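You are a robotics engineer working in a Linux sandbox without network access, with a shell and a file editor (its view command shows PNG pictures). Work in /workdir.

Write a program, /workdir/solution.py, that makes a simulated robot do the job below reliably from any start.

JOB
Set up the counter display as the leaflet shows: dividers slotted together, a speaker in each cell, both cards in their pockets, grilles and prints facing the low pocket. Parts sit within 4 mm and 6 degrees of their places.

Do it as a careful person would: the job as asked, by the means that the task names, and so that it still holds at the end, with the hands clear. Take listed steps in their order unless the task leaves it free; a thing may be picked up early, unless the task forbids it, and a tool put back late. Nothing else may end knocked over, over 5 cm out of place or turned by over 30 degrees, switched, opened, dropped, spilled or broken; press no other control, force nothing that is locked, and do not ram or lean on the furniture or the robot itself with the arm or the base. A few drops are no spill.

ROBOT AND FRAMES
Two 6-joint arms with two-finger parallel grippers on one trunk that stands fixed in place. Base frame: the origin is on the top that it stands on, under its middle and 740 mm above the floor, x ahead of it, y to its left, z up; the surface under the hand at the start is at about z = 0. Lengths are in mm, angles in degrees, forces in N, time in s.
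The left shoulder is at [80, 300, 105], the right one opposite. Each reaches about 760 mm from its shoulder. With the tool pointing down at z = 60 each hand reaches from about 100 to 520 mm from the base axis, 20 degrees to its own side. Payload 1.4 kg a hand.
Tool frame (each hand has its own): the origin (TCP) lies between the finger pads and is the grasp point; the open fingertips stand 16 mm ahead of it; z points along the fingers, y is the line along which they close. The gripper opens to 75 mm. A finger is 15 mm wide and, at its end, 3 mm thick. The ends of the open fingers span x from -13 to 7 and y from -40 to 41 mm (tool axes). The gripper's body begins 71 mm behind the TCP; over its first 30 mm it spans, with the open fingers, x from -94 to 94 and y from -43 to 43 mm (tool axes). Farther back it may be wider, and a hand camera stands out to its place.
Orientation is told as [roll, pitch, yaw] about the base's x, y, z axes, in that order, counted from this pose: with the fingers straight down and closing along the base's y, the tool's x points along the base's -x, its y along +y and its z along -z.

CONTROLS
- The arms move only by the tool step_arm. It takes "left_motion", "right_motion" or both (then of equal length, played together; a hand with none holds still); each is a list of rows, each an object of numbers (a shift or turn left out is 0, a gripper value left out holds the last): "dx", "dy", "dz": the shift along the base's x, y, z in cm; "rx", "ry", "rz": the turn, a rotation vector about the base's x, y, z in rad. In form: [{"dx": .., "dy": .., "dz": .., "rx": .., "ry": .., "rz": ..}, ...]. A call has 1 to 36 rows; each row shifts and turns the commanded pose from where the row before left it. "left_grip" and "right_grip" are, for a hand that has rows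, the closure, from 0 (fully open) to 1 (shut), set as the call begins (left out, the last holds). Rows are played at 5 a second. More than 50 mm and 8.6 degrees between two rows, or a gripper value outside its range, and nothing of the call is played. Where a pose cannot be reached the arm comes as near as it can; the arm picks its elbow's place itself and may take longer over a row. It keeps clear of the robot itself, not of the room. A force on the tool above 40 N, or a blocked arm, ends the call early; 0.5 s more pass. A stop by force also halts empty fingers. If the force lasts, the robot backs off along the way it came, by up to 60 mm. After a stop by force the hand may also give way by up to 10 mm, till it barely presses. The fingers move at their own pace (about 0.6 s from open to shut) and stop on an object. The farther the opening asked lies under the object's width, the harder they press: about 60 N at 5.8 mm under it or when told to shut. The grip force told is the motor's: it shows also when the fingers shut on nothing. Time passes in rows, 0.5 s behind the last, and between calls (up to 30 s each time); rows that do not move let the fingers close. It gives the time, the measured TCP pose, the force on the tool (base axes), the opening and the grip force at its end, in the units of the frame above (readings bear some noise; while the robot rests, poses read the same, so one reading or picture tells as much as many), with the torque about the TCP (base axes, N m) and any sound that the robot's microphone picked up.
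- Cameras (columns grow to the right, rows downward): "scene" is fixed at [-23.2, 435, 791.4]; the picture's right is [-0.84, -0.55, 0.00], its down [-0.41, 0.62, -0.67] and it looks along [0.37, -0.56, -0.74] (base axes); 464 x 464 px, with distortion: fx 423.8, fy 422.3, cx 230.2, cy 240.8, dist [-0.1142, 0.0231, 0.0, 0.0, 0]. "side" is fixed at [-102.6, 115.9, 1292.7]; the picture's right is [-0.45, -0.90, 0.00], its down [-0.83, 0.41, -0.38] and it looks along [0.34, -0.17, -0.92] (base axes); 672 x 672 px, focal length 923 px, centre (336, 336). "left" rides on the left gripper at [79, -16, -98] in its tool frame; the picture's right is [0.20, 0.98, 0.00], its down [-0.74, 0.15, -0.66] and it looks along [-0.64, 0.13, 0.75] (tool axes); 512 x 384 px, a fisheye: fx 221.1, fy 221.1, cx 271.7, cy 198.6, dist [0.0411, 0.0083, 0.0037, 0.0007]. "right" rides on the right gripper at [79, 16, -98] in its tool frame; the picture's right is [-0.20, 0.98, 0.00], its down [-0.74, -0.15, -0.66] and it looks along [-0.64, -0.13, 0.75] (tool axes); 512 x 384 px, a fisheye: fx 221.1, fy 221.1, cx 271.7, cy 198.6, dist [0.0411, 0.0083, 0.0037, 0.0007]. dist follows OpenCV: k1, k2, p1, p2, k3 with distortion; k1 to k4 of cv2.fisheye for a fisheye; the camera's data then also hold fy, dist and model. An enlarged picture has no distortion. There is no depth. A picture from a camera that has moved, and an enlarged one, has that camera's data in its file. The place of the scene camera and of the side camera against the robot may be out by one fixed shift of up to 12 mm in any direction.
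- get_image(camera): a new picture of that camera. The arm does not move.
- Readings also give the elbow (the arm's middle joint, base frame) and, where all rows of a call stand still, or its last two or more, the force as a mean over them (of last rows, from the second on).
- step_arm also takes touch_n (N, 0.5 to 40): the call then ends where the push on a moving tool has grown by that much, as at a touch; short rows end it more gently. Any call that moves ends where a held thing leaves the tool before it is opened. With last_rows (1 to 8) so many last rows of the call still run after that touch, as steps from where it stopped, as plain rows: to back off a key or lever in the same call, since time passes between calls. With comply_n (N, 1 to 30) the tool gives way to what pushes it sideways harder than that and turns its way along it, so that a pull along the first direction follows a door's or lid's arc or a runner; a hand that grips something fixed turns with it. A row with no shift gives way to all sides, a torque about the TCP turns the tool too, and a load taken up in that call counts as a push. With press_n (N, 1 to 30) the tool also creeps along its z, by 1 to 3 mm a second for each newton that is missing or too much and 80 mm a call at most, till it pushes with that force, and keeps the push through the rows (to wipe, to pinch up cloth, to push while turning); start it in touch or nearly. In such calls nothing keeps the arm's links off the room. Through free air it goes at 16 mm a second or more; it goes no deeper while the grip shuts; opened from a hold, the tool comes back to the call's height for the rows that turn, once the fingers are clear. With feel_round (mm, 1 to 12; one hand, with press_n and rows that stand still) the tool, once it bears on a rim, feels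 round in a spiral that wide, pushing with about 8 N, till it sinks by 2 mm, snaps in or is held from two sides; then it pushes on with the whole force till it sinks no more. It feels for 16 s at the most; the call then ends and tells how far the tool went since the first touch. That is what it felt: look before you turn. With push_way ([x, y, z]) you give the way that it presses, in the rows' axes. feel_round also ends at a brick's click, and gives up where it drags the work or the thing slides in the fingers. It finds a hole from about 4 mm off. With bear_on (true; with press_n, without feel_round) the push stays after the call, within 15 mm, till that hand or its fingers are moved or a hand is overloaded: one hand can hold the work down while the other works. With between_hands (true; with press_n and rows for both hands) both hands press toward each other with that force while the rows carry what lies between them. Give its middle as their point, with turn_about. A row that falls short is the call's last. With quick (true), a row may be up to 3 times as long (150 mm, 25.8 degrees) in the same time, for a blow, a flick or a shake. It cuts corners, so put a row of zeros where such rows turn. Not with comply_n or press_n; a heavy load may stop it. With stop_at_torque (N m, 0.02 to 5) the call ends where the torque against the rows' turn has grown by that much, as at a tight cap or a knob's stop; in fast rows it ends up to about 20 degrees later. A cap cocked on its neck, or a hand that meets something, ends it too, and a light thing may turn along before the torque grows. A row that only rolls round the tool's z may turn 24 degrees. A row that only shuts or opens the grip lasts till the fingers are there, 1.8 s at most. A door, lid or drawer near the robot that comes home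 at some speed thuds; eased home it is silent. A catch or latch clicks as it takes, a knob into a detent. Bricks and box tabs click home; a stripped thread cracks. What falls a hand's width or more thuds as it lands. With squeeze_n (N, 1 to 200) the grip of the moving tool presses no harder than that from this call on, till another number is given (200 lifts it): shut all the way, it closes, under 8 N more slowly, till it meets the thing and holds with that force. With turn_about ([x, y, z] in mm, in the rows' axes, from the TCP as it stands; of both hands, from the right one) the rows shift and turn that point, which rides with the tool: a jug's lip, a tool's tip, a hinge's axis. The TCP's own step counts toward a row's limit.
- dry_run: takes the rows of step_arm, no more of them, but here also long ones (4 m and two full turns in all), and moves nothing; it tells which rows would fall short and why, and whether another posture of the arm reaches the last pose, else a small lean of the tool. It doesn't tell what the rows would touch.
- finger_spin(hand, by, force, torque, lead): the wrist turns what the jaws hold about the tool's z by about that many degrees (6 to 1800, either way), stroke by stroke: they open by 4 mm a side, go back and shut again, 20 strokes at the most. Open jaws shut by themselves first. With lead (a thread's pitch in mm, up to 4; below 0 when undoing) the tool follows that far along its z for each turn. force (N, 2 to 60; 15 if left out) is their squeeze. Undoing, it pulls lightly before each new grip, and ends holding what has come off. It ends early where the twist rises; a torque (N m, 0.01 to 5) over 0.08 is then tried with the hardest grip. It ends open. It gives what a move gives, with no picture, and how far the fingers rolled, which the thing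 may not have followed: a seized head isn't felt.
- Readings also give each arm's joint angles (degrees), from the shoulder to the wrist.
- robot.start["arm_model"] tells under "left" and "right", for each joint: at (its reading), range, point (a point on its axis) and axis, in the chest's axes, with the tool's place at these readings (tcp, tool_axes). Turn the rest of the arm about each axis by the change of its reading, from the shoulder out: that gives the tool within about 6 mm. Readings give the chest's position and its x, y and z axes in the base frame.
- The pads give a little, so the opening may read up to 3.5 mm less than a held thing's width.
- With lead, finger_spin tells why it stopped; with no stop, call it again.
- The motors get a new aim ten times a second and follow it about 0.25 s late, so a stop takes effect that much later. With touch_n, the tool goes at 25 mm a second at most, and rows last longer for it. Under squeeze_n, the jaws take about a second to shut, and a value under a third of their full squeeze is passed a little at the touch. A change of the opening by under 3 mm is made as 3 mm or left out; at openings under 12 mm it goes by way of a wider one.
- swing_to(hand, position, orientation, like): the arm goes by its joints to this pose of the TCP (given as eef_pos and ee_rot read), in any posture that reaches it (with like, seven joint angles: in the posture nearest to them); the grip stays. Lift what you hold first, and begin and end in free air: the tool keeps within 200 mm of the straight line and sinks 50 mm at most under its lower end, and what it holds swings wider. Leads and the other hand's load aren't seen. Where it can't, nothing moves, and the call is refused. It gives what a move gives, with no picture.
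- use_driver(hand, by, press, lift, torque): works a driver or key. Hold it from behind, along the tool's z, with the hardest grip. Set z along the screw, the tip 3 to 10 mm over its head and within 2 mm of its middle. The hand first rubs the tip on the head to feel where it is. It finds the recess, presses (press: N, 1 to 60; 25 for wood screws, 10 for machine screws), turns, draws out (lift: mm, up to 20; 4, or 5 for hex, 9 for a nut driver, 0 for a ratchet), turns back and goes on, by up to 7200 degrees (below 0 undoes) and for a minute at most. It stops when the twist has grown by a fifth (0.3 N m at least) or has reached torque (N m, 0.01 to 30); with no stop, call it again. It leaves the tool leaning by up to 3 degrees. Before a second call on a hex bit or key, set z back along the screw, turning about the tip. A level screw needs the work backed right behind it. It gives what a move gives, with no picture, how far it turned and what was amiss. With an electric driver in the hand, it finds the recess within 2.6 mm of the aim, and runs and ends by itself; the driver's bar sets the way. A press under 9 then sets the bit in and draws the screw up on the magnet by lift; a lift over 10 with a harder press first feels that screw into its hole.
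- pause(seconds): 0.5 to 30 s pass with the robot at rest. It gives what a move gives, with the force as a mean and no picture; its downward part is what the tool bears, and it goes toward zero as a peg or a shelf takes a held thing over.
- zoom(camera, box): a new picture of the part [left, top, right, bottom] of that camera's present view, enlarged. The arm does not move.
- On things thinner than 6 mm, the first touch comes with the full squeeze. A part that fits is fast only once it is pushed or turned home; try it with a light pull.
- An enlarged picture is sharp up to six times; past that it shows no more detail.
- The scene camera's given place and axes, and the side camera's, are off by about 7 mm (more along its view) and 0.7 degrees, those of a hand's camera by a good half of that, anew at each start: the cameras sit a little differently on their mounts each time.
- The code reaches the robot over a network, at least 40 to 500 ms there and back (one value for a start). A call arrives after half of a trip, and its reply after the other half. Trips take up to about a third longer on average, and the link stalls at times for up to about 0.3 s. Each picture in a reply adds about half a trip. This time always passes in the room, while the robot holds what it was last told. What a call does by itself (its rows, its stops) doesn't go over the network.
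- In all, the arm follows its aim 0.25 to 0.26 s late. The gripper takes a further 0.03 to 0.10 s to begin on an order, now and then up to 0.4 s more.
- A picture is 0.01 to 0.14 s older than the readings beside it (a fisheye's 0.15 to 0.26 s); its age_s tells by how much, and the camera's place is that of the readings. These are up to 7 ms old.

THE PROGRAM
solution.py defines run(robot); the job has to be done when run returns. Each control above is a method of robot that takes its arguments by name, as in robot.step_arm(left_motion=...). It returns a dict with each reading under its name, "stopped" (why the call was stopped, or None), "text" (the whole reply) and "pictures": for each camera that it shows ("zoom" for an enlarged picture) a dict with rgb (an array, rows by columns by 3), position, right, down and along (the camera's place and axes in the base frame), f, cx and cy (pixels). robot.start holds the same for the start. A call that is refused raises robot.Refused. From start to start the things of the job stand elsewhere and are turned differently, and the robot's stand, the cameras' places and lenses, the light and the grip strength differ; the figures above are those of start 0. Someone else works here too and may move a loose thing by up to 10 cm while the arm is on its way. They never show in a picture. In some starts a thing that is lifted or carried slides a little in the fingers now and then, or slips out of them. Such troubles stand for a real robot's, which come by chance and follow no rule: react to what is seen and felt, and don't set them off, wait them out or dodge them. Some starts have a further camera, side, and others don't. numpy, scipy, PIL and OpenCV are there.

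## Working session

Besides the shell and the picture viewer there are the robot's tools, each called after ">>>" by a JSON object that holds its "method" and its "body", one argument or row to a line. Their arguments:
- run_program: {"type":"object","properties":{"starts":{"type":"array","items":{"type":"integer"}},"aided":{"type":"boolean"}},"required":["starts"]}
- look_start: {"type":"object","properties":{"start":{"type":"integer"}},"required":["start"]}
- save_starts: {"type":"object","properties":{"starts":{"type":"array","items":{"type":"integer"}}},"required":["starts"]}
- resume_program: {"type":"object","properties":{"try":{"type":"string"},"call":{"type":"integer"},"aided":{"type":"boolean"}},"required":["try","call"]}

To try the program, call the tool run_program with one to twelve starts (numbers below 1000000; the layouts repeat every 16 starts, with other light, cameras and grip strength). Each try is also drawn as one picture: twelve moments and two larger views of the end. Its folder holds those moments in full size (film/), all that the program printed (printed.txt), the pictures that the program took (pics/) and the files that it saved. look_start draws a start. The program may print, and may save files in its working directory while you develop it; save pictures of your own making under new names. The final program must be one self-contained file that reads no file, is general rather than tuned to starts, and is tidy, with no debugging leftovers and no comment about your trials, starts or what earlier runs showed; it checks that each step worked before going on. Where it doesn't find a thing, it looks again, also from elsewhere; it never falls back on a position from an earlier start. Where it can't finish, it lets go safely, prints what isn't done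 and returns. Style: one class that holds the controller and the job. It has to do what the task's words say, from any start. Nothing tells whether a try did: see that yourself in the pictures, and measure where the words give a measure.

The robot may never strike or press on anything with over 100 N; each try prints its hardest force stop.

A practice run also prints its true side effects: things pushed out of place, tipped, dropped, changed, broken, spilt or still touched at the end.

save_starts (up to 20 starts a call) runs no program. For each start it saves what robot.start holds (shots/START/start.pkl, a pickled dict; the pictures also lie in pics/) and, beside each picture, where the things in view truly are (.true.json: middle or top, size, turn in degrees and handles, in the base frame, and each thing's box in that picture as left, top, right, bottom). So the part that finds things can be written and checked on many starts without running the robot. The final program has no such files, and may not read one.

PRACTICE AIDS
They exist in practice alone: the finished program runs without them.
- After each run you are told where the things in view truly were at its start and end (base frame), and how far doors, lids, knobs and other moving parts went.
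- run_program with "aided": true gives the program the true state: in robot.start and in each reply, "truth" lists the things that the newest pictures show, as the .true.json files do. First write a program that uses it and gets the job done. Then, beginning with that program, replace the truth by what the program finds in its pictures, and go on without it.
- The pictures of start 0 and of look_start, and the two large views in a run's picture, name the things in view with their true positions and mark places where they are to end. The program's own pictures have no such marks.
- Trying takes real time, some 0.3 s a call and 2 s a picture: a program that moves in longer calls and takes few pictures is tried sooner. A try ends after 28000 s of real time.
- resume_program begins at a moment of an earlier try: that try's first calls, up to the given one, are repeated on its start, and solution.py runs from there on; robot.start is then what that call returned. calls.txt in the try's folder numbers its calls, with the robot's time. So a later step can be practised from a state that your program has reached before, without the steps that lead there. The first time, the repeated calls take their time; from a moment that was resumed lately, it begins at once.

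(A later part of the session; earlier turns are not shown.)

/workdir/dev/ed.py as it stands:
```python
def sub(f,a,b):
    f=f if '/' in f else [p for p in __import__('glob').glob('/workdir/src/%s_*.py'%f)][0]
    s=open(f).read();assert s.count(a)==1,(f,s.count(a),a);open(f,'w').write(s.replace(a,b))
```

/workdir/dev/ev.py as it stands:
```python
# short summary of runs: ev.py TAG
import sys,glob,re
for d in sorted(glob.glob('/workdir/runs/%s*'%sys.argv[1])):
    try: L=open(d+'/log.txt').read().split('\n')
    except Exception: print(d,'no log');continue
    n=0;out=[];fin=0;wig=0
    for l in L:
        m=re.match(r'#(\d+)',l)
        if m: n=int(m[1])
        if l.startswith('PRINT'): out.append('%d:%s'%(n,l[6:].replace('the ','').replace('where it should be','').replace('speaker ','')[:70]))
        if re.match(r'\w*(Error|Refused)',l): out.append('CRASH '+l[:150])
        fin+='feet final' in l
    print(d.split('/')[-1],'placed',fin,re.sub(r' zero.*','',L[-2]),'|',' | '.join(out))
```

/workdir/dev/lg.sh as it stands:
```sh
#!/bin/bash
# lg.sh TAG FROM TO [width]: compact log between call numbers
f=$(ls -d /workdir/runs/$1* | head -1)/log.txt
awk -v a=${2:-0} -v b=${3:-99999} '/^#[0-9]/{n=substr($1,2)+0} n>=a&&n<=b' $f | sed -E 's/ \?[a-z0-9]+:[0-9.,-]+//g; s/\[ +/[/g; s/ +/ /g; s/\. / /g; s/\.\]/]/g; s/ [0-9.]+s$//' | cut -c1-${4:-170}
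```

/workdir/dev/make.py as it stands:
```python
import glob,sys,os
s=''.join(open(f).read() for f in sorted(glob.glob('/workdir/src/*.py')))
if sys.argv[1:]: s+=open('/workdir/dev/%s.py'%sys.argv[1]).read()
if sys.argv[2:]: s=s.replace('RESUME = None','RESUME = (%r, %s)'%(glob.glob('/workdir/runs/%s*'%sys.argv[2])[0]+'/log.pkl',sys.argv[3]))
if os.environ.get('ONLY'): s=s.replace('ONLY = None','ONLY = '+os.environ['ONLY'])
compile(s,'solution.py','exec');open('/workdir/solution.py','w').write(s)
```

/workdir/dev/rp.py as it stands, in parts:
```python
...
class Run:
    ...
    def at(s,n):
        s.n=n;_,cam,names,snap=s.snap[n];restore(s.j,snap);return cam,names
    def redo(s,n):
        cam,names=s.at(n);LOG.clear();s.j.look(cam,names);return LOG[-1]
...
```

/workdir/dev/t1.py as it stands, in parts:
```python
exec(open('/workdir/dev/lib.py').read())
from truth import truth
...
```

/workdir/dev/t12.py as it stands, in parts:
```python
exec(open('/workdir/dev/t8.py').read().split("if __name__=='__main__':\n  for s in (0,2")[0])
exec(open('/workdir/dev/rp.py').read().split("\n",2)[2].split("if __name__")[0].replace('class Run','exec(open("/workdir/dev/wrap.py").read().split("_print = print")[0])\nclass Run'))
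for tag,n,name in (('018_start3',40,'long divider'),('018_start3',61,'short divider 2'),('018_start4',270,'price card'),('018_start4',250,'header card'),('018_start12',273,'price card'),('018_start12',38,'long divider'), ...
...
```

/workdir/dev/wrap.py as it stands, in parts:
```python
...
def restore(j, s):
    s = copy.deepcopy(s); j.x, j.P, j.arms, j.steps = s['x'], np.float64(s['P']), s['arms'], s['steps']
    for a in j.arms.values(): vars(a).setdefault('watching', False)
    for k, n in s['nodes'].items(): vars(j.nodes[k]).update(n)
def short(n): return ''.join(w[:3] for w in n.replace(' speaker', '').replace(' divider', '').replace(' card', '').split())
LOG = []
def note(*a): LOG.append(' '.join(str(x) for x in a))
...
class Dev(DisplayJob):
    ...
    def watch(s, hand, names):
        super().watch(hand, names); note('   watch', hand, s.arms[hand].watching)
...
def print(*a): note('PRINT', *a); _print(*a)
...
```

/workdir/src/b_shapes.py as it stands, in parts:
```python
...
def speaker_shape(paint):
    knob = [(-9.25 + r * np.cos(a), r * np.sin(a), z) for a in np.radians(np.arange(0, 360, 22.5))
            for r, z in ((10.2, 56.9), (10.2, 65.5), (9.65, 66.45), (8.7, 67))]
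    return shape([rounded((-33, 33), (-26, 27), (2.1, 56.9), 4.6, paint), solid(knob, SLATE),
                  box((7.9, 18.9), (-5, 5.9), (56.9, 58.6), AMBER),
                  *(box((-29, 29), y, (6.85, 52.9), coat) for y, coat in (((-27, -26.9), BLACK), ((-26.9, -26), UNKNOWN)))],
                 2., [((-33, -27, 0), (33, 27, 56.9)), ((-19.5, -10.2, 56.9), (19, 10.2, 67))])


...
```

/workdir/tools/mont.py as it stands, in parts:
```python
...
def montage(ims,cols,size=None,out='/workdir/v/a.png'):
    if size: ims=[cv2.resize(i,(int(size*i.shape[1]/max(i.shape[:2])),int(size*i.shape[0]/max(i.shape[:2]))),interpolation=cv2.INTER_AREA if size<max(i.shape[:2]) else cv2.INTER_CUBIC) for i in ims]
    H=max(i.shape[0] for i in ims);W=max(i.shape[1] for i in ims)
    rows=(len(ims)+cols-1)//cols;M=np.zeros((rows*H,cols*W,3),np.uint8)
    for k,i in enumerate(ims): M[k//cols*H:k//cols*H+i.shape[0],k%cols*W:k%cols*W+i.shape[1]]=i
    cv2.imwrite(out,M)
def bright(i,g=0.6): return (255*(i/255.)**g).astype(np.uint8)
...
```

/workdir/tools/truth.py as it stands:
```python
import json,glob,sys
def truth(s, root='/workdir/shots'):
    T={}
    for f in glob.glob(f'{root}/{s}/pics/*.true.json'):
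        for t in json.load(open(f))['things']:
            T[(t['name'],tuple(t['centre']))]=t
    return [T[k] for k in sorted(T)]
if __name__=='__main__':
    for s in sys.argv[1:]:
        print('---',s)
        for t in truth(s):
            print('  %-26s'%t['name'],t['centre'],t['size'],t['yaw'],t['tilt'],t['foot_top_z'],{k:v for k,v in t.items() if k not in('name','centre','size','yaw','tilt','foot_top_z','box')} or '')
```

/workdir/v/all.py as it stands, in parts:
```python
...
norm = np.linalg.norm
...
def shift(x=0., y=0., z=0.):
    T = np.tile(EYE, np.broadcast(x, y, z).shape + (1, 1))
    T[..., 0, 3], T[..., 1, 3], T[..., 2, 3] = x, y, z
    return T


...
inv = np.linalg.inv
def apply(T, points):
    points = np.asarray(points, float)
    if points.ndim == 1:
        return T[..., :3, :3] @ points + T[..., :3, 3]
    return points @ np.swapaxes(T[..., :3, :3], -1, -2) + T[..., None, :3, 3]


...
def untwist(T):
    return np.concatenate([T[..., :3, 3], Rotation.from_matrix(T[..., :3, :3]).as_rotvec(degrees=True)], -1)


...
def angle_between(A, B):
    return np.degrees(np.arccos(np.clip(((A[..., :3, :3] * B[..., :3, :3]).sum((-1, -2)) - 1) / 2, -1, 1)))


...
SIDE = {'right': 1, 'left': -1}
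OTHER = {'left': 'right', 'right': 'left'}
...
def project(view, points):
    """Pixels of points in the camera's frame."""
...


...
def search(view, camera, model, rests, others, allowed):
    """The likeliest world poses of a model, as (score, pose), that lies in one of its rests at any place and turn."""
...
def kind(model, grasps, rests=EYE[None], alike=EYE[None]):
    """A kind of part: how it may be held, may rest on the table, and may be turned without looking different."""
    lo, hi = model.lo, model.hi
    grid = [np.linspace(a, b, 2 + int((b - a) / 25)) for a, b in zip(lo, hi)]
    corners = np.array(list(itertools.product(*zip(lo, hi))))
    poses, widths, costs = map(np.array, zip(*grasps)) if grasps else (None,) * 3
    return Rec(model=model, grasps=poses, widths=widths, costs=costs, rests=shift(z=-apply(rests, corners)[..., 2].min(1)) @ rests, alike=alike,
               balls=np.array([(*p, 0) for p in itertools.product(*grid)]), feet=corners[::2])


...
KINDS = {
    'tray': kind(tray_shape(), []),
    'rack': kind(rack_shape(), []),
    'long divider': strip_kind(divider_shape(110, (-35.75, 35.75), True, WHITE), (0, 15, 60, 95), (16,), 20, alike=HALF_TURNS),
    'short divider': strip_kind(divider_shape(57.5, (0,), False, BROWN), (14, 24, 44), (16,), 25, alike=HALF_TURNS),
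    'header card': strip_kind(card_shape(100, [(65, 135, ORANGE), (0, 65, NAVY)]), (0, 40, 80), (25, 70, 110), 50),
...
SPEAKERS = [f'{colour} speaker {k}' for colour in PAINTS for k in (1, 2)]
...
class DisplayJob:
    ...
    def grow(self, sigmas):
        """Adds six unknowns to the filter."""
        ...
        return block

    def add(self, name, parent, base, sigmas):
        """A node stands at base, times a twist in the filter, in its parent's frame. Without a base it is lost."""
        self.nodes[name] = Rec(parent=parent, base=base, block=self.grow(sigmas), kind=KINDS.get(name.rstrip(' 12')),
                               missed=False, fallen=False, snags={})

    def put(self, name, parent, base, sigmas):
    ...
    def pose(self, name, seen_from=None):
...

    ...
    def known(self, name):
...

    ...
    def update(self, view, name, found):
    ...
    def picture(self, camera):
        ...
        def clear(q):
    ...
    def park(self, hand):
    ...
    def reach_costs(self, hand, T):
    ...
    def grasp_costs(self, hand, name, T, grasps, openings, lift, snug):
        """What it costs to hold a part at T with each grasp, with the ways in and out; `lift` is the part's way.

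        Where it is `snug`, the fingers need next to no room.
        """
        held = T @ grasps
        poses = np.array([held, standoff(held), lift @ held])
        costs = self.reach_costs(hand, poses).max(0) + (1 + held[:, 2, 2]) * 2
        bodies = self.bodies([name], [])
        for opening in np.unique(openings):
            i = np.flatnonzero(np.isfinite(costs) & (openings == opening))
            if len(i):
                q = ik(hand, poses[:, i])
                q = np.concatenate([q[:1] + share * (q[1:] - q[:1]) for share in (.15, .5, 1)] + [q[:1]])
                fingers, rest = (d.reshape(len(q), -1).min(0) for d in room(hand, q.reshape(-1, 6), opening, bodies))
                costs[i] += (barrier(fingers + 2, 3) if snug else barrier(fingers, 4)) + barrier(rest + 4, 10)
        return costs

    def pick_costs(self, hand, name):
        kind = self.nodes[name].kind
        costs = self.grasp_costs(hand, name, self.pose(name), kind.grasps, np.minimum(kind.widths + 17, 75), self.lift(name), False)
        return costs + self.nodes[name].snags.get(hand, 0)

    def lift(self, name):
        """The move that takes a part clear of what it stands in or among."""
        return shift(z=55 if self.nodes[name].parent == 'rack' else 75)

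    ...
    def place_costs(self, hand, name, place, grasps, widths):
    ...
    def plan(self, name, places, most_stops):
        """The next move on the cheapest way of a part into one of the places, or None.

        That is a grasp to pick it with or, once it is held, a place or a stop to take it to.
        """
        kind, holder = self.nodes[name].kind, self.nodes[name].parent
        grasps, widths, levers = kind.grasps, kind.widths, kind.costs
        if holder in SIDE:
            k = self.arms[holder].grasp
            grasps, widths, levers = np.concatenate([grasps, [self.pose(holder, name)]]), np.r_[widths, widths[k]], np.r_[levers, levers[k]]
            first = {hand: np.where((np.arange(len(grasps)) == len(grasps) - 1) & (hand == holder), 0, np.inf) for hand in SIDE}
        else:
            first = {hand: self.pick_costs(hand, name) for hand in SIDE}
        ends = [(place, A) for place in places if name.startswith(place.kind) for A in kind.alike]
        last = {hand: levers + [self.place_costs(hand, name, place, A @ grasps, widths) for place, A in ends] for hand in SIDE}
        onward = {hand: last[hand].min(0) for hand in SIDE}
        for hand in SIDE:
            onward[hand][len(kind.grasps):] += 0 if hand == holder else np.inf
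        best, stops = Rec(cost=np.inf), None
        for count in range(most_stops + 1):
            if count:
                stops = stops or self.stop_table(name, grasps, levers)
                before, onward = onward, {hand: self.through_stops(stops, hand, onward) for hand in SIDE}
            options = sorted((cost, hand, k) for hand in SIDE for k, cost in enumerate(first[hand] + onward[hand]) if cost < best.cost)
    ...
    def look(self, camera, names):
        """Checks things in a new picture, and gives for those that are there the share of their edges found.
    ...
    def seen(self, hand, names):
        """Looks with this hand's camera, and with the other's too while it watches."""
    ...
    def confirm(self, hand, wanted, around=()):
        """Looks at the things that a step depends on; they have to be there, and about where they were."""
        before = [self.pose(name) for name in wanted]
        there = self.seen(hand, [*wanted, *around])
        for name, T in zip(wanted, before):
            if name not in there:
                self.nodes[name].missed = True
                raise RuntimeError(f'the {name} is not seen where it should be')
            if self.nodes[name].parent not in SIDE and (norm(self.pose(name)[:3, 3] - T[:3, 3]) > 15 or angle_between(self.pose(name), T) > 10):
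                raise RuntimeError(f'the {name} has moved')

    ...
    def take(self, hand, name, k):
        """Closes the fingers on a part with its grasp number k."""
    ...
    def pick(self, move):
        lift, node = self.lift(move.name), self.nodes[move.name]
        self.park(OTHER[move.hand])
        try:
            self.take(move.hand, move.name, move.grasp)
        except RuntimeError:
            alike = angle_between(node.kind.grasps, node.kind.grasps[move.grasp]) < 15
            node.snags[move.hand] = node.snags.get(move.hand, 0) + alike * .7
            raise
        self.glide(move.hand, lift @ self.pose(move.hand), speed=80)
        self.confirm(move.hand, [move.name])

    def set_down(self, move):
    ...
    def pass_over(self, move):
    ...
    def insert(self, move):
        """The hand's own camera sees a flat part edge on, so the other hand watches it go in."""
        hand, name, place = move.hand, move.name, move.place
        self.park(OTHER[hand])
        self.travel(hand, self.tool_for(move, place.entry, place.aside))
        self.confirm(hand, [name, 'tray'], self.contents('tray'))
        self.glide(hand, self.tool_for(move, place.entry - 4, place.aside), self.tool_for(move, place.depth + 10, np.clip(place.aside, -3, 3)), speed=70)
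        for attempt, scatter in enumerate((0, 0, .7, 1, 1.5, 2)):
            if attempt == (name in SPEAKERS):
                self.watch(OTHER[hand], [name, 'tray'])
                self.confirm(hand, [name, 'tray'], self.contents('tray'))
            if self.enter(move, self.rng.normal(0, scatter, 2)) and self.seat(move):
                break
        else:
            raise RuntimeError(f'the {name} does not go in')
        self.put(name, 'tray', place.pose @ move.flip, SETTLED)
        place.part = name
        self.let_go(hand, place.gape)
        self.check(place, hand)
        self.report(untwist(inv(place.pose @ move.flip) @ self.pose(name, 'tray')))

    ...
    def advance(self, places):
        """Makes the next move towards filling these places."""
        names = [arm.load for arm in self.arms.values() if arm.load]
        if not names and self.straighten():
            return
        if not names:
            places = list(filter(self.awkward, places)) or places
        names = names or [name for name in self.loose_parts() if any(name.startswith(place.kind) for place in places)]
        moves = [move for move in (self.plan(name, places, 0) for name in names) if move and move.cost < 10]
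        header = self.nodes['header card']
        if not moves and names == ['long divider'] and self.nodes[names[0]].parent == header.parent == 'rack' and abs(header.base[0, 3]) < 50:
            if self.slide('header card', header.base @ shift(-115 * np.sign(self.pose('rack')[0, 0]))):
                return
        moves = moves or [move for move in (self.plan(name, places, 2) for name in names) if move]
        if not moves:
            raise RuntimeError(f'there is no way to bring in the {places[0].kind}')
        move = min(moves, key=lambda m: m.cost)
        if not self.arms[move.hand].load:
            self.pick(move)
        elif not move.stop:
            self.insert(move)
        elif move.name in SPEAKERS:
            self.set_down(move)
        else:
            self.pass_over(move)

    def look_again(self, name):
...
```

View /workdir/v/a.png

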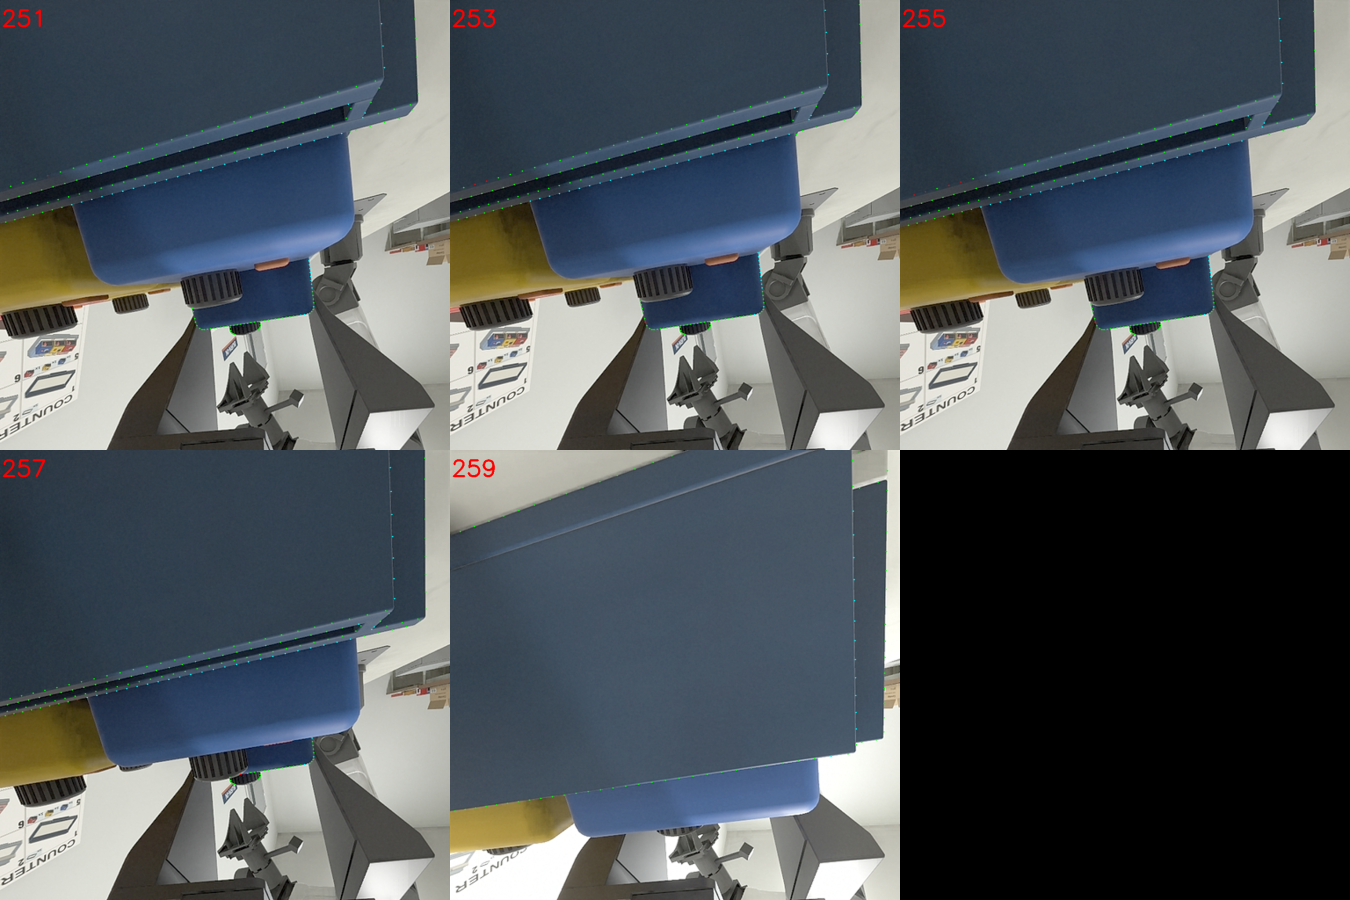

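```bash
cd /workdir; export OMP_NUM_THREADS=1; cat > /tmp/e.py <<'EOF'
import sys;sys.path.insert(0,'/workdir/dev')
from ed import sub
sub('h','''        there = self.seen(hand, [*wanted, *around])
        for name, T in zip(wanted, before):
''','''        there, other = self.seen(hand, [*wanted, *around]), self.arms[OTHER[hand]]
        if set(wanted) - set(there) and not other.load and not other.watching:
            self.watch(OTHER[hand], wanted)
            there = self.seen(hand, [*wanted, *around])
        for name, T in zip(wanted, before):
''')
sub('h','''            if attempt == (name in SPEAKERS):
''','''            if (attempt or name not in SPEAKERS) and not self.arms[OTHER[hand]].watching:
''')
sub('g','''        costs = self.reach_costs(hand, poses).max(0) + (1 + held[:, 2, 2]) * 2
''','''        camera_height = (held @ self.pose(hand + ' camera', hand))[:, 2, 3]
        costs = self.reach_costs(hand, poses).max(0) + (1 + held[:, 2, 2]) * 2 + np.maximum(110 - camera_height, 0) / 12
''')
sub('g','''        return costs + self.nodes[name].snags.get(hand, 0)
''','''        return costs + self.nodes[name].snags[hand]
''')
sub('g','''        grasps, widths, levers = kind.grasps, kind.widths, kind.costs
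        if holder in SIDE:
            k = self.arms[holder].grasp
            grasps, widths, levers = np.concatenate([grasps, [self.pose(holder, name)]]), np.r_[widths, widths[k]], np.r_[levers, levers[k]]
''','''        numbers = [*range(len(kind.grasps)), *([self.arms[holder].grasp] if holder in SIDE else [])]
        grasps, widths, levers = kind.grasps[numbers], kind.widths[numbers], kind.costs[numbers]
        if holder in SIDE:
            grasps[-1] = self.pose(holder, name)
''')
sub('g','''        last = {hand: levers + [self.place_costs(hand, name, place, A @ grasps, widths) for place, A in ends] for hand in SIDE}
''','''        last = {hand: levers + self.nodes[name].snags[hand][numbers]
                + [self.place_costs(hand, name, place, A @ grasps, widths) for place, A in ends] for hand in SIDE}
''')
sub('g','''    def lift(self, name):''','''    def snag(self, name, hand, k, cost):
        """Makes a grasp that went wrong, and those like it, dearer."""
        node = self.nodes[name]
        node.snags[hand] += cost * (angle_between(node.kind.grasps, node.kind.grasps[k]) < 15)

    def lift(self, name):''')
sub('e','''        self.nodes[name] = Rec(parent=parent, base=base, block=self.grow(sigmas), kind=KINDS.get(name.rstrip(' 12')),
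                               missed=False, fallen=False, snags={})
''','''        kind = KINDS.get(name.rstrip(' 12'))
        self.nodes[name] = Rec(parent=parent, base=base, block=self.grow(sigmas), kind=kind, missed=False, fallen=False,
                               snags=kind and {hand: np.zeros(len(kind.grasps)) for hand in SIDE})
''')
sub('d','''if grasps else (None,) * 3''','''if grasps else ((),) * 3''')
sub('h','''        lift, node = self.lift(move.name), self.nodes[move.name]
        self.park(OTHER[move.hand])
        try:
            self.take(move.hand, move.name, move.grasp)
        except RuntimeError:
            alike = angle_between(node.kind.grasps, node.kind.grasps[move.grasp]) < 15
            node.snags[move.hand] = node.snags.get(move.hand, 0) + alike * .7
            raise
''','''        lift = self.lift(move.name)
        self.park(OTHER[move.hand])
        self.take(move.hand, move.name, move.grasp)
''')
sub('h','self.nodes[name].snags.get(hand, 0)','self.nodes[name].snags[hand]')
sub('h','''        if not self.arms[move.hand].load:
            self.pick(move)
        elif not move.stop:
            self.insert(move)
        elif move.name in SPEAKERS:
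            self.set_down(move)
        else:
            self.pass_over(move)
''','''        arm = self.arms[move.hand]
        try:
            if not arm.load:
                self.pick(move)
            elif not move.stop:
                self.insert(move)
            elif move.name in SPEAKERS:
                self.set_down(move)
            else:
                self.pass_over(move)
        except RuntimeError:
            self.snag(move.name, move.hand, *((arm.grasp, 4) if arm.load else (min(move.grasp, len(self.nodes[move.name].kind.grasps) - 1), .4)))
            raise
''')
sub('/workdir/dev/wrap.py',"    for k, n in s['nodes'].items(): vars(j.nodes[k]).update(n)","    for k, n in s['nodes'].items():\n        if not n['snags']: del n['snags']\n        vars(j.nodes[k]).update(n)")
sub('/workdir/dev/ev.py',"l[6:].replace('the ','')","l[6:].replace('Trouble: ','').replace('the ','')")
EOF
python3 /tmp/e.py; grep -oE "#[0-9]+ look.* [a-z]+[0-9]?:[0-9.,]+/[0-9]+\([0-9]{3,}\)" runs/019_start3/log.txt runs/018*/log.txt | cut -c1-150;  (python3 dev/t1.py 3 0 > /tmp/a.txt &  python3 dev/t1.py 15 12 > /tmp/b.txt; wait); cat /tmp/a.txt /tmp/b.txt
```

```text
runs/019_start3/log.txt:#197 look left tra:92.8,92.8/517 yel1:55.7,75.7,67.7/169(134)
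runs/019_start3/log.txt:#237 look left tra:76.7,76.7/140 lon:43.9,67.9,40.8/70 !sho1:32.7,22.7,32.7/41 red1:29.8,97.8/90(123)
runs/019_start3/log.txt:#251 look right tra:96.9,96.9/99 blu1:25.7,100.9/57(316)
runs/018_start12/log.txt:#281 look right tra:95.9,94.9/168(14) hea:98.9/310(25) pri:97.9/145 sho2:62.3,51.5,61.4/26 red1:95.4,95.4/114(15) red2:58.8,9
runs/018_start2/log.txt:#112 look left tra:98.9/430 red2:26.2,88.7/104(467)
runs/018_start2/log.txt:#127 look left tra:95.9,94.9/493(14) lon:92.9,95.9/64 sho1:98.9/132 yel1:56.7,91.7/81(268)
runs/018_start2/log.txt:#177 look right tra:96.9,96.9/346 rac:95.9,96.9/564 sho1:92.9,97.9/79 sho2:100.9/26 red1:49.6,92.5/100(156)
runs/018_start2/log.txt:#211 look right tra:98.9/183 rac:100.9/23 yel2:36.2,89.7/78(455)
runs/018_start2/log.txt:#245 look right tra:93.7,91.7/179 rac:100.9/159 blu1:59.7,87.8/129(121)
runs/018_start2/log.txt:#269 look right tra:85.9,86.9/116 lon:57.5,70.5,81.6/102 !sho2:17.2,23.4,13.3/53 !red1:40.6,45.5/45 yel1:80.7,80.8/148(15) yel
runs/018_start2/log.txt:#341 look right tra:79.9,80.9/197 hea:99.8/232(24) pri:85.8,85.8/143 red1:79.7,100.6/57(42) red2:97.5,95.5/65(14) yel1:94.3,95
runs/018_start4/log.txt:#350 look right tra:75.9,75.9/226 hea:90.8,94.8/255 pri:67.9,84.9/160 red1:92.9,95.9/40 red2:98.6/92 yel1:89.3,90.3/108 yel2:3
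3 13s [] lon1:R(-15,16,t0) sho0:R(-14,16,t10) sho0:R(-14,16,t10) red0:L(0,40,t10) yel1:L(0,44,t10) blu2:L(0,40,t0) yel0:L(0,31,t0) red1:L(0,44,t20) blu7:R(0,31,t40)>6L(0,40,t0) hea1:R(0,110,t20) pri2:L(32,27,t20)
0 20s [] lon1:R(-15,16,t0) sho0:R(-14,16,t0) sho0:R(-14,16,t10) blu1:R(0,40,t10) red1:R(0,31,t10) yel2:L(0,44,t30) red1:R(0,40,t20) yel7:L(0,40,t30) blu6:L(0,31,t0)>6R(0,44,t10) hea17:R(40,110,t30)>17L(-80,70,t30) pri11:R(32,27,t0)>11L(-32,12,t90)>5R(0,27,t10)
15 10s [] lon1:R(-15,16,t0) sho0:R(-14,16,t0) sho0:R(-14,16,t10) red1:R(0,40,t10) yel1:R(0,44,t20) blu2:R(0,40,t20) yel1:L(0,40,t20) blu3:L(0,44,t30) red7:L(0,44,t10) hea0:R(0,110,t20) pri0:R(0,27,t0)
12 11s [] lon0:R(0,16,t10) sho0:R(-14,16,t0) sho1:R(-14,16,t10) red0:R(0,40,t0) yel0:R(0,40,t10) blu1:R(0,40,t0) blu11:L(0,31,t0)>11L(0,44,t40) yel1:R(0,44,t20) red3:R(0,44,t30) hea1:R(-40,110,t30) pri1:R(-32,27,t10)
```

```bash
cd /workdir; export OMP_NUM_THREADS=1; cat > dev/slip.py <<'EOF'
# in-hand changes between looks: slip.py TAG...
import sys;A=sys.argv[1:];sys.argv=sys.argv[:1]
exec(open('/workdir/dev/rp.py').read())
for d in sorted(d for a in A for d in glob.glob('/workdir/runs/%s*'%a)):
  R=Run(d.split('/')[-1]);j=R.j;last={};out=[]
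  for n in sorted(R.snap):
    R.at(n)
    for h in SIDE:
        nm=j.arms[h].load
        if not nm or j.nodes[nm].parent!=h: last.pop(h,None);continue
        T=j.pose(nm,h)
        if h in last and last[h][0]==nm:
            e=untwist(shift(z=-9)@T@inv(last[h][1])@shift(z=9))
            if norm(e[:3])>2 or norm(e[3:])>2.5: out.append('%d:%s(%.0f,%.0f|%.0f)'%(last[h][2],short(nm),e[0],e[2],e[4]))
        last[h]=nm,T,n
  print(d.split('/')[-1],*out)
EOF
python3 dev/slip.py 015 016 018 019; dev/lg.sh 019 190 199 200; dev/lg.sh 019 232 238 250
```

```text
015_start1 32:lon(-1,-2|1) 56:sho2(3,-0|0) 78:sho1(-2,-2|-0) 118:red1(-1,-2|-0) 159:blu2(-2,-0|0)
016_start1 258:hea(-0,-2|-0)
018_start12
018_start2 105:red2(3,-1|0) 112:red2(2,6|-3) 127:yel1(0,6|-3) 150:blu2(-2,-1|-0) 243:blu1(-0,-2|0) 301:hea(-1,-2|-0)
018_start3
018_start4 53:sho2(-0,-2|-0) 75:sho1(-1,-2|-0) 187:red1(-0,-3|0) 312:pri(-1,-1|-7) 318:pri(-0,3|0)
019_start3 100:sho1(-2,-1|1) 197:yel1(-2,-1|-4) 251:blu1(4,4|2)
#190 l to [234 60 82] miss [-0.1 -0.3 0.5] 0.1 F [2 -2 1] 
#191 look left tra:97.8,97.8/490 yel1:75.7,75.7,72.7/177
 feet x -1.3 y 0.6 0.4 z 30.8..30.9
#192 l to [234 60 82] miss [-0.5 -0.3 0.4] 0.1 F [2 -2 0] 
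#193 look left tra:96.8,96.8/493 yel1:72.8,74.7,73.8/177
 feet x -1.2 y 0.5 0.2 z 30.0..30.2
#194 l to [233 60 81] miss [-1.4 -0.6 -0.2] 0.4 F [1 -2 -2] 
#195 look left tra:97.8/491 yel1:77.7,75.7,69.8/180
 feet x 0.3 y 1.6 1.3 z 29.6..30.1
#196 l to [234 61 72] miss [-0.1 -0.1 0.9] 0.1 F [-1 0 1] contact
 feet x -0.2 y 0.1 0.1 z 20.9..21.0
#197 look left tra:92.8,92.8/517 yel1:55.7,75.7,67.7/169(134)
 feet x -0.9 y 4.2 4.5 z 19.1..24.4
#198 r to [141 -115 214] miss [-1 -2.5 0.6] 0.2 F [2 0 2] 
 watch right True
#199 look right tra:98.9/550 sho1:64.6,63.6,70.5/50 red1:93.7,92.7/113 yel1:68.9/22 yel2:87.6,88.6/92 blu2:94.7,96.8/88(12)
#232 look left tra:91.9,91.9/56 red2:94.7,93.7/84
 feet x -0.7 y 0.1 -0.1 z 18.5..18.9
#233 l to [300 56 63] miss [0.1 0.4 2.7] 0.2 F [2 0 3] contact
#234 look left sho1:71.4,48.4,65.9/63 red1:92.7,90.7/78 yel1:64.6,65.6,65.6/107 yel2:78.4,79.3,77.3/123 red2:90.7,92.7/77
 feet x -0.9 y -1.0 -1.1 z -0.9..-0.5
#235 l grip 58.0 -> 57.4 0.2
#236 l to [292 55 116] miss [0.1 -1.5 2 ] 0.6 F [2 -1 -2] 
#237 look left tra:76.7,76.7/140 lon:43.9,67.9,40.8/70 !sho1:32.7,22.7,32.7/41 red1:29.8,97.8/90(123) red2:99.8/86 yel1:78.7,74.7,78.7/124(13) yel2:79.6,89.6/134
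 feet final [0.35 -0.76 -0.4 0.18 -0.71 0.29]
#237 STAGE
plan blue speaker 1 ('8.0', 'right', 247, 'direct')
#238 l to [268 374 245] miss [0.4 -0.9 4 ] 0.6 F [1 -1 1] 
```

```bash
cd /workdir; export OMP_NUM_THREADS=1; rm -f v/a.png; python3 dev/rp.py 019 2 640 195:yel1 197:yel1 199 237 | cut -c1-220
```

```text
#195 look left tra:97.8/491 yel1:77.7,75.7,69.8/180 0.3s
#197 look left tra:92.8,92.8/517 yel1:55.7,75.7,67.7/169(134) 0.3s
#199 look right tra:98.9/550 sho1:64.6,63.6,70.5/50 red1:93.7,92.7/113 yel1:68.9/22 yel2:87.6,88.6/92 blu2:94.7,96.8/88(12) 0.4s
#237 look left tra:76.7,76.7/140 lon:43.9,67.9,40.8/70 !sho1:32.7,22.7,32.7/41 red1:29.8,97.8/90(123) red2:99.8/86 yel1:78.7,74.7,78.7/124(13) yel2:79.6,89.6/134 0.5s
```

View /workdir/v/a.png

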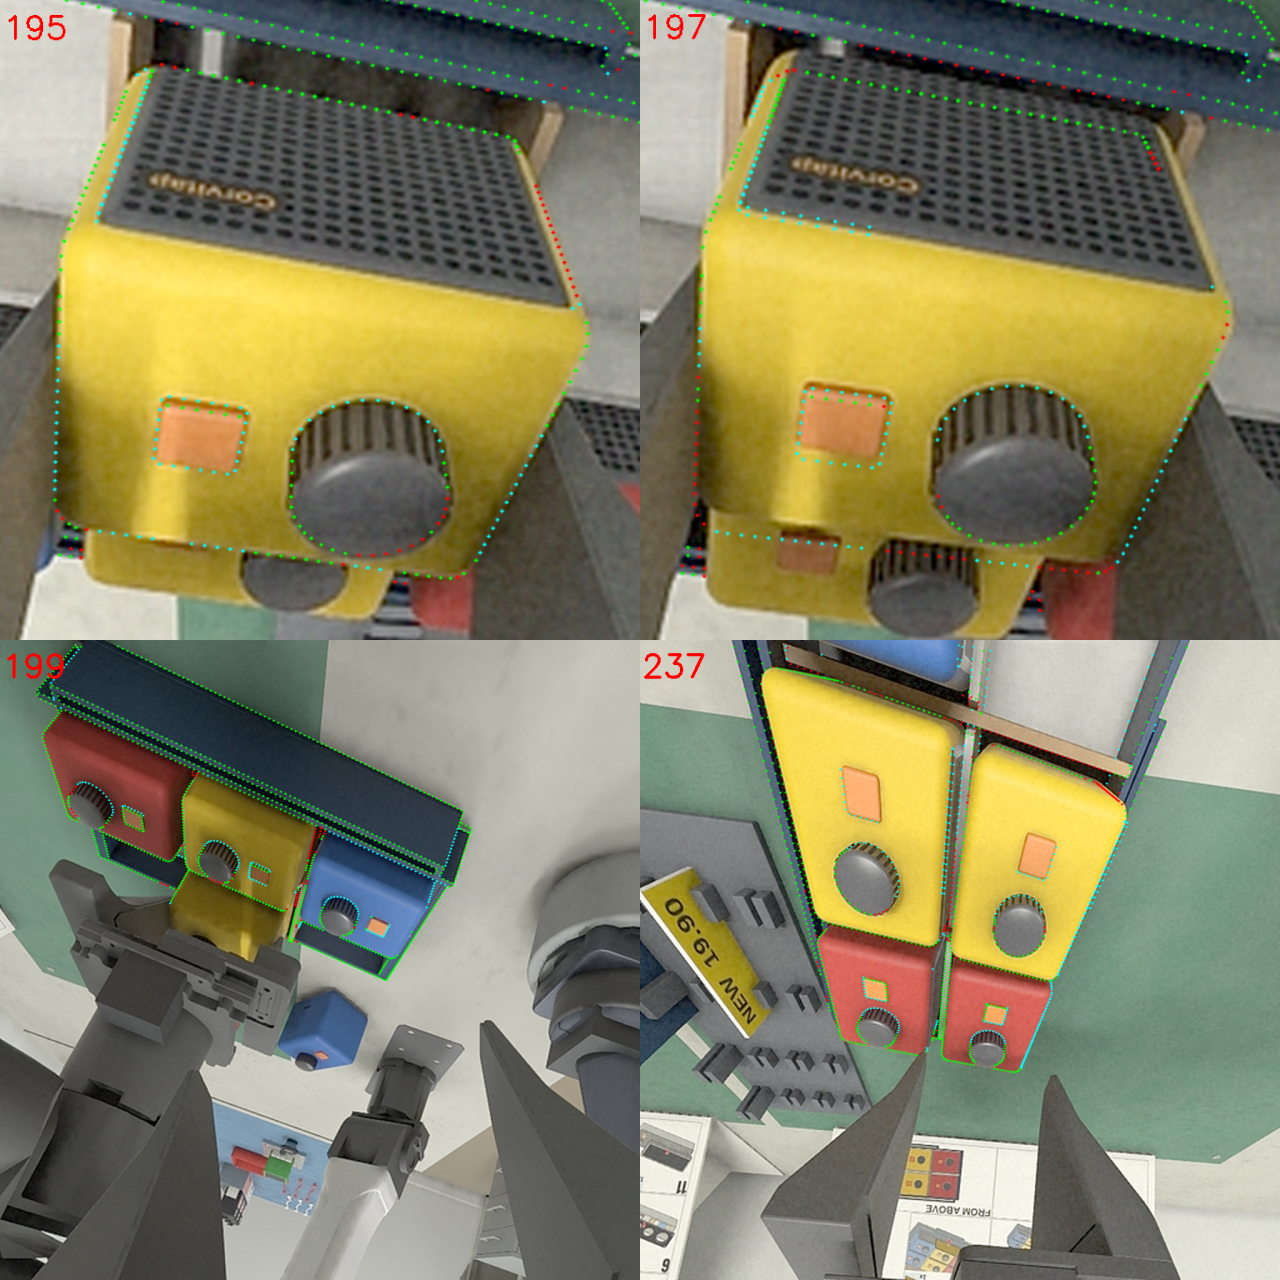

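```bash
cd /workdir; export OMP_NUM_THREADS=1; rm -f v/a.png; cat > /tmp/a.py <<'EOF'
import sys;sys.argv=sys.argv[:1]
exec(open('/workdir/dev/rp.py').read())
ims=[]
for tag in ('019','018_start2','018_start12'):
  R=Run(tag);j=R.j;c=[]
  for n in sorted(R.snap):
    cam,names=R.at(n)
    if cam not in SIDE: continue
    for s in SPEAKERS:
        if s in names and j.known(s):
            e=j.pose(cam+' camera',s)[:3,3]-(0,-27,52.9);el=np.degrees(np.arctan2(e[2],-e[1]))
            T=j.pose(s,cam+' camera');p=apply(T,(0,-27,52.9))
            if 60<el<110 and p[2]/norm(p)>.75 and abs(p[0]/p[2])<.6 and p[1]/p[2]<.3: c.append((norm(e),n,s,el))
  seen=set()
  for d,n,s,el in sorted(c):
    if s[:3] in seen: continue
    seen.add(s[:3]);cam,_=R.at(n);R.redo(n);v=j.picture(cam);T=j.pose(s,cam+' camera')
    P=project(v,apply(T,[(x,y,52.9) for x in (-10,10) for y in (-27,-26)]));cc=P.mean(0)
    im=cv2.resize(cv2.getRectSubPix(bright(v.image[:,:,::-1],.6),(56,56),tuple(cc.astype(float))),(336,336),interpolation=cv2.INTER_CUBIC)
    for k,p in enumerate(P): cv2.circle(im,tuple((((p-cc)+28)*6).astype(int)),2,(0,255,0) if k%2==0 else (255,0,255),-1)
    cv2.putText(im,'%d el%.0f d%.0f'%(n,el,d),(3,15),0,.5,(255,255,255));ims.append(im)
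montage(ims,3,336)
EOF
python3 /tmp/a.py
```

```text
(no output)
```

View /workdir/v/a.png

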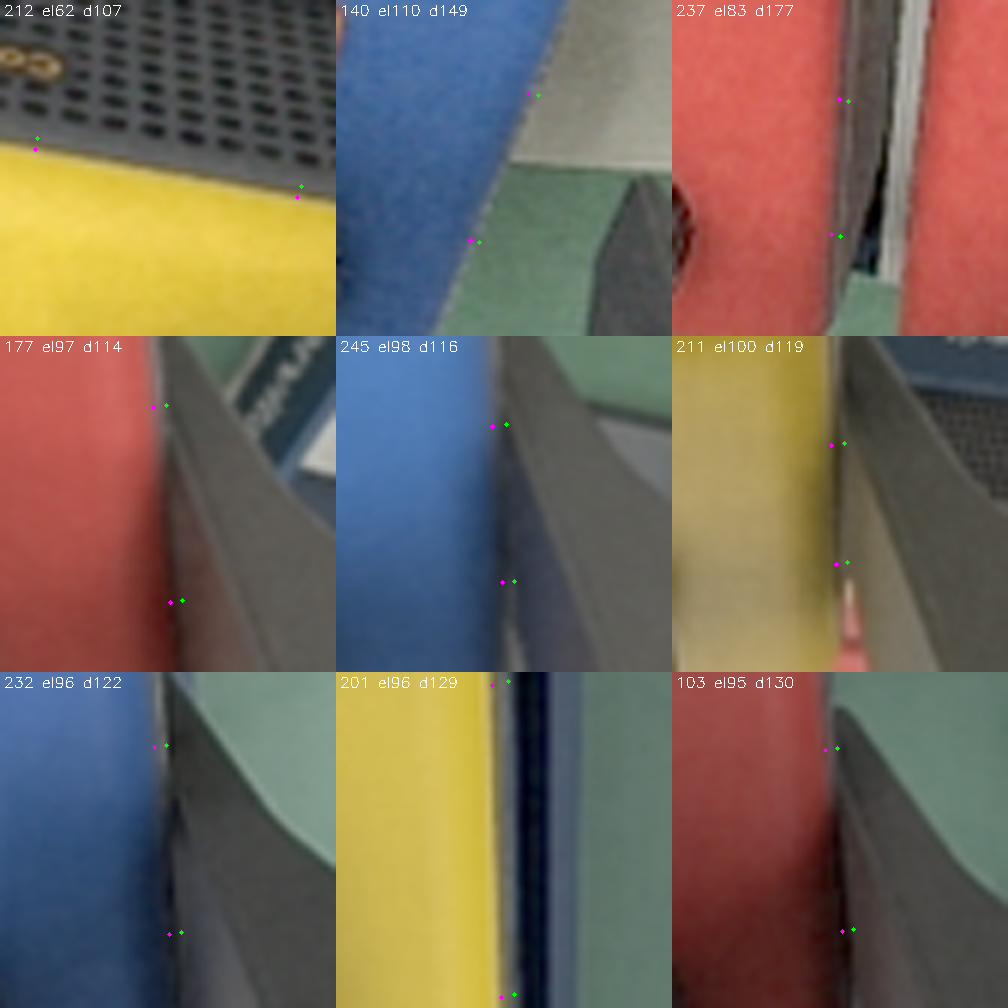

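```bash
cd /workdir; export OMP_NUM_THREADS=1; cat > dev/st.py <<'EOF'
# replay statistics of tracks: st.py TAG...
import sys;A=sys.argv[1:];sys.argv=sys.argv[:1]
exec(open('/workdir/dev/rp.py').read())
import collections,os
S=collections.defaultdict(list);K=os.environ.get('K','')
for d in sorted(d for a in A for d in glob.glob('/workdir/runs/%s*'%a)):
  R=Run(d.split('/')[-1]);j=R.j;j.hunt=lambda *a:0
  for n in sorted(R.snap):
    if n>int(os.environ.get('N',262)): break
    cam,names=R.at(n);par={t:j.nodes[t].parent for t in names}
    if not any(K in t and j.known(t) for t in names): continue
    names=[t for t in names if K in t or t in ('tray','rack')];LOG.clear();j.look(cam,names)
    for t in names:
        m=re.search(r' (!?)'+short(t)+r':([\d.,]+)/(\d+)(?:\((\d+)\))?',LOG[-1])
        if m and K in t and int(m[3])>50:
            sh=[float(x.split('.')[0]) for x in m[2].split(',')];S[t.split()[0],'hand' if par[t] in SIDE else str(par[t])].append((max(sh),m[1]=='!',int(m[4] or 0)>30,int(m[3])))
for k,v in sorted(S.items()):
    v=np.array(v,float);print(k,len(v),'share',np.percentile(v[:,0],[3,10,50]).round(),'fail',int(v[:,1].sum()),'surpr',int(v[:,2].sum()),'count',np.median(v[:,3]))
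EOF
(K=speaker python3 dev/st.py 019 018_start12 > /tmp/a.txt & K=speaker python3 dev/st.py 018_start2 018_start4 > /tmp/b.txt; wait); paste /tmp/a.txt /tmp/b.txt
sed -i 's/((-26.9, -26), UNKNOWN)/((-26.9, -26), GREY)/' src/b_shapes.py
(K=speaker python3 dev/st.py 019 018_start12 > /tmp/a.txt & K=speaker python3 dev/st.py 018_start2 018_start4 > /tmp/b.txt; wait); echo; paste /tmp/a.txt /tmp/b.txt
```

```text
('blue', 'None') 14 share [24. 34. 96.] fail 3 surpr 0 count 133.0	('blue', 'None') 19 share [82. 87. 95.] fail 2 surpr 1 count 158.0
('blue', 'hand') 28 share [57. 70. 86.] fail 0 surpr 1 count 84.0	('blue', 'hand') 26 share [72. 80. 88.] fail 0 surpr 1 count 121.5
('blue', 'tray') 20 share [85. 88. 97.] fail 0 surpr 1 count 68.5	('blue', 'tray') 19 share [81. 83. 90.] fail 0 surpr 1 count 87.0
('red', 'None') 21 share [21. 34. 96.] fail 4 surpr 2 count 144.0	('red', 'None') 24 share [65. 83. 94.] fail 4 surpr 0 count 165.0
('red', 'hand') 23 share [85. 88. 92.] fail 0 surpr 0 count 100.0	('red', 'hand') 23 share [77. 82. 90.] fail 0 surpr 2 count 120.0
('red', 'tray') 23 share [86. 91. 97.] fail 0 surpr 2 count 89.0	('red', 'tray') 22 share [81. 91. 96.] fail 0 surpr 1 count 92.5
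('yellow', 'None') 16 share [32. 64. 96.] fail 2 surpr 0 count 169.5	('yellow', 'None') 26 share [36. 88. 98.] fail 4 surpr 1 count 125.0
('yellow', 'hand') 28 share [74. 75. 86.] fail 0 surpr 2 count 151.5	('yellow', 'hand') 26 share [67. 74. 90.] fail 0 surpr 2 count 100.5
('yellow', 'tray') 26 share [74. 80. 94.] fail 0 surpr 0 count 95.0	('yellow', 'tray') 18 share [73. 79. 93.] fail 0 surpr 1 count 92.5

('blue', 'None') 14 share [24. 32. 94.] fail 3 surpr 1 count 186.0	('blue', 'None') 19 share [78. 82. 94.] fail 2 surpr 0 count 196.0
('blue', 'hand') 28 share [63. 67. 74.] fail 0 surpr 1 count 177.0	('blue', 'hand') 26 share [61. 68. 85.] fail 0 surpr 1 count 168.0
('blue', 'tray') 20 share [84. 84. 93.] fail 0 surpr 1 count 70.5	('blue', 'tray') 21 share [65. 75. 87.] fail 0 surpr 1 count 89.0
('red', 'None') 21 share [27. 54. 95.] fail 4 surpr 2 count 205.0	('red', 'None') 24 share [61. 80. 93.] fail 4 surpr 0 count 182.0
('red', 'hand') 23 share [70. 73. 84.] fail 0 surpr 0 count 184.0	('red', 'hand') 23 share [53. 55. 66.] fail 0 surpr 2 count 208.0
('red', 'tray') 24 share [85. 91. 96.] fail 0 surpr 2 count 95.5	('red', 'tray') 24 share [75. 89. 96.] fail 0 surpr 1 count 98.5
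('yellow', 'None') 16 share [30. 57. 96.] fail 4 surpr 0 count 176.5	('yellow', 'None') 26 share [37. 84. 97.] fail 6 surpr 2 count 148.5
('yellow', 'hand') 28 share [71. 73. 76.] fail 0 surpr 2 count 181.5	('yellow', 'hand') 26 share [57. 58. 81.] fail 0 surpr 2 count 146.5
('yellow', 'tray') 27 share [64. 70. 93.] fail 1 surpr 1 count 104.0	('yellow', 'tray') 18 share [72. 78. 92.] fail 0 surpr 3 count 106.5
```

```bash
cd /workdir && sed -i 's/((-26.9, -26), GREY)/((-26.9, -26), UNKNOWN)/' src/b_shapes.py && grep -n "26.9" src/b_shapes.py && wc -l src/* && python3 dev/make.py wrap && ls runs | tail -8
```

```text
132:                  *(box((-29, 29), y, (6.85, 52.9), coat) for y, coat in (((-27, -26.9), BLACK), ((-26.9, -26), UNKNOWN)))],
  147 src/a_geom.py
  226 src/b_shapes.py
  205 src/c_vision.py
   92 src/d_parts.py
  227 src/e_filter.py
  133 src/f_motion.py
  161 src/g_plan.py
  398 src/h_job.py
 1589 total
015_start1
016_start1
017_start0
018_start12
018_start2
018_start3
018_start4
019_start3
```

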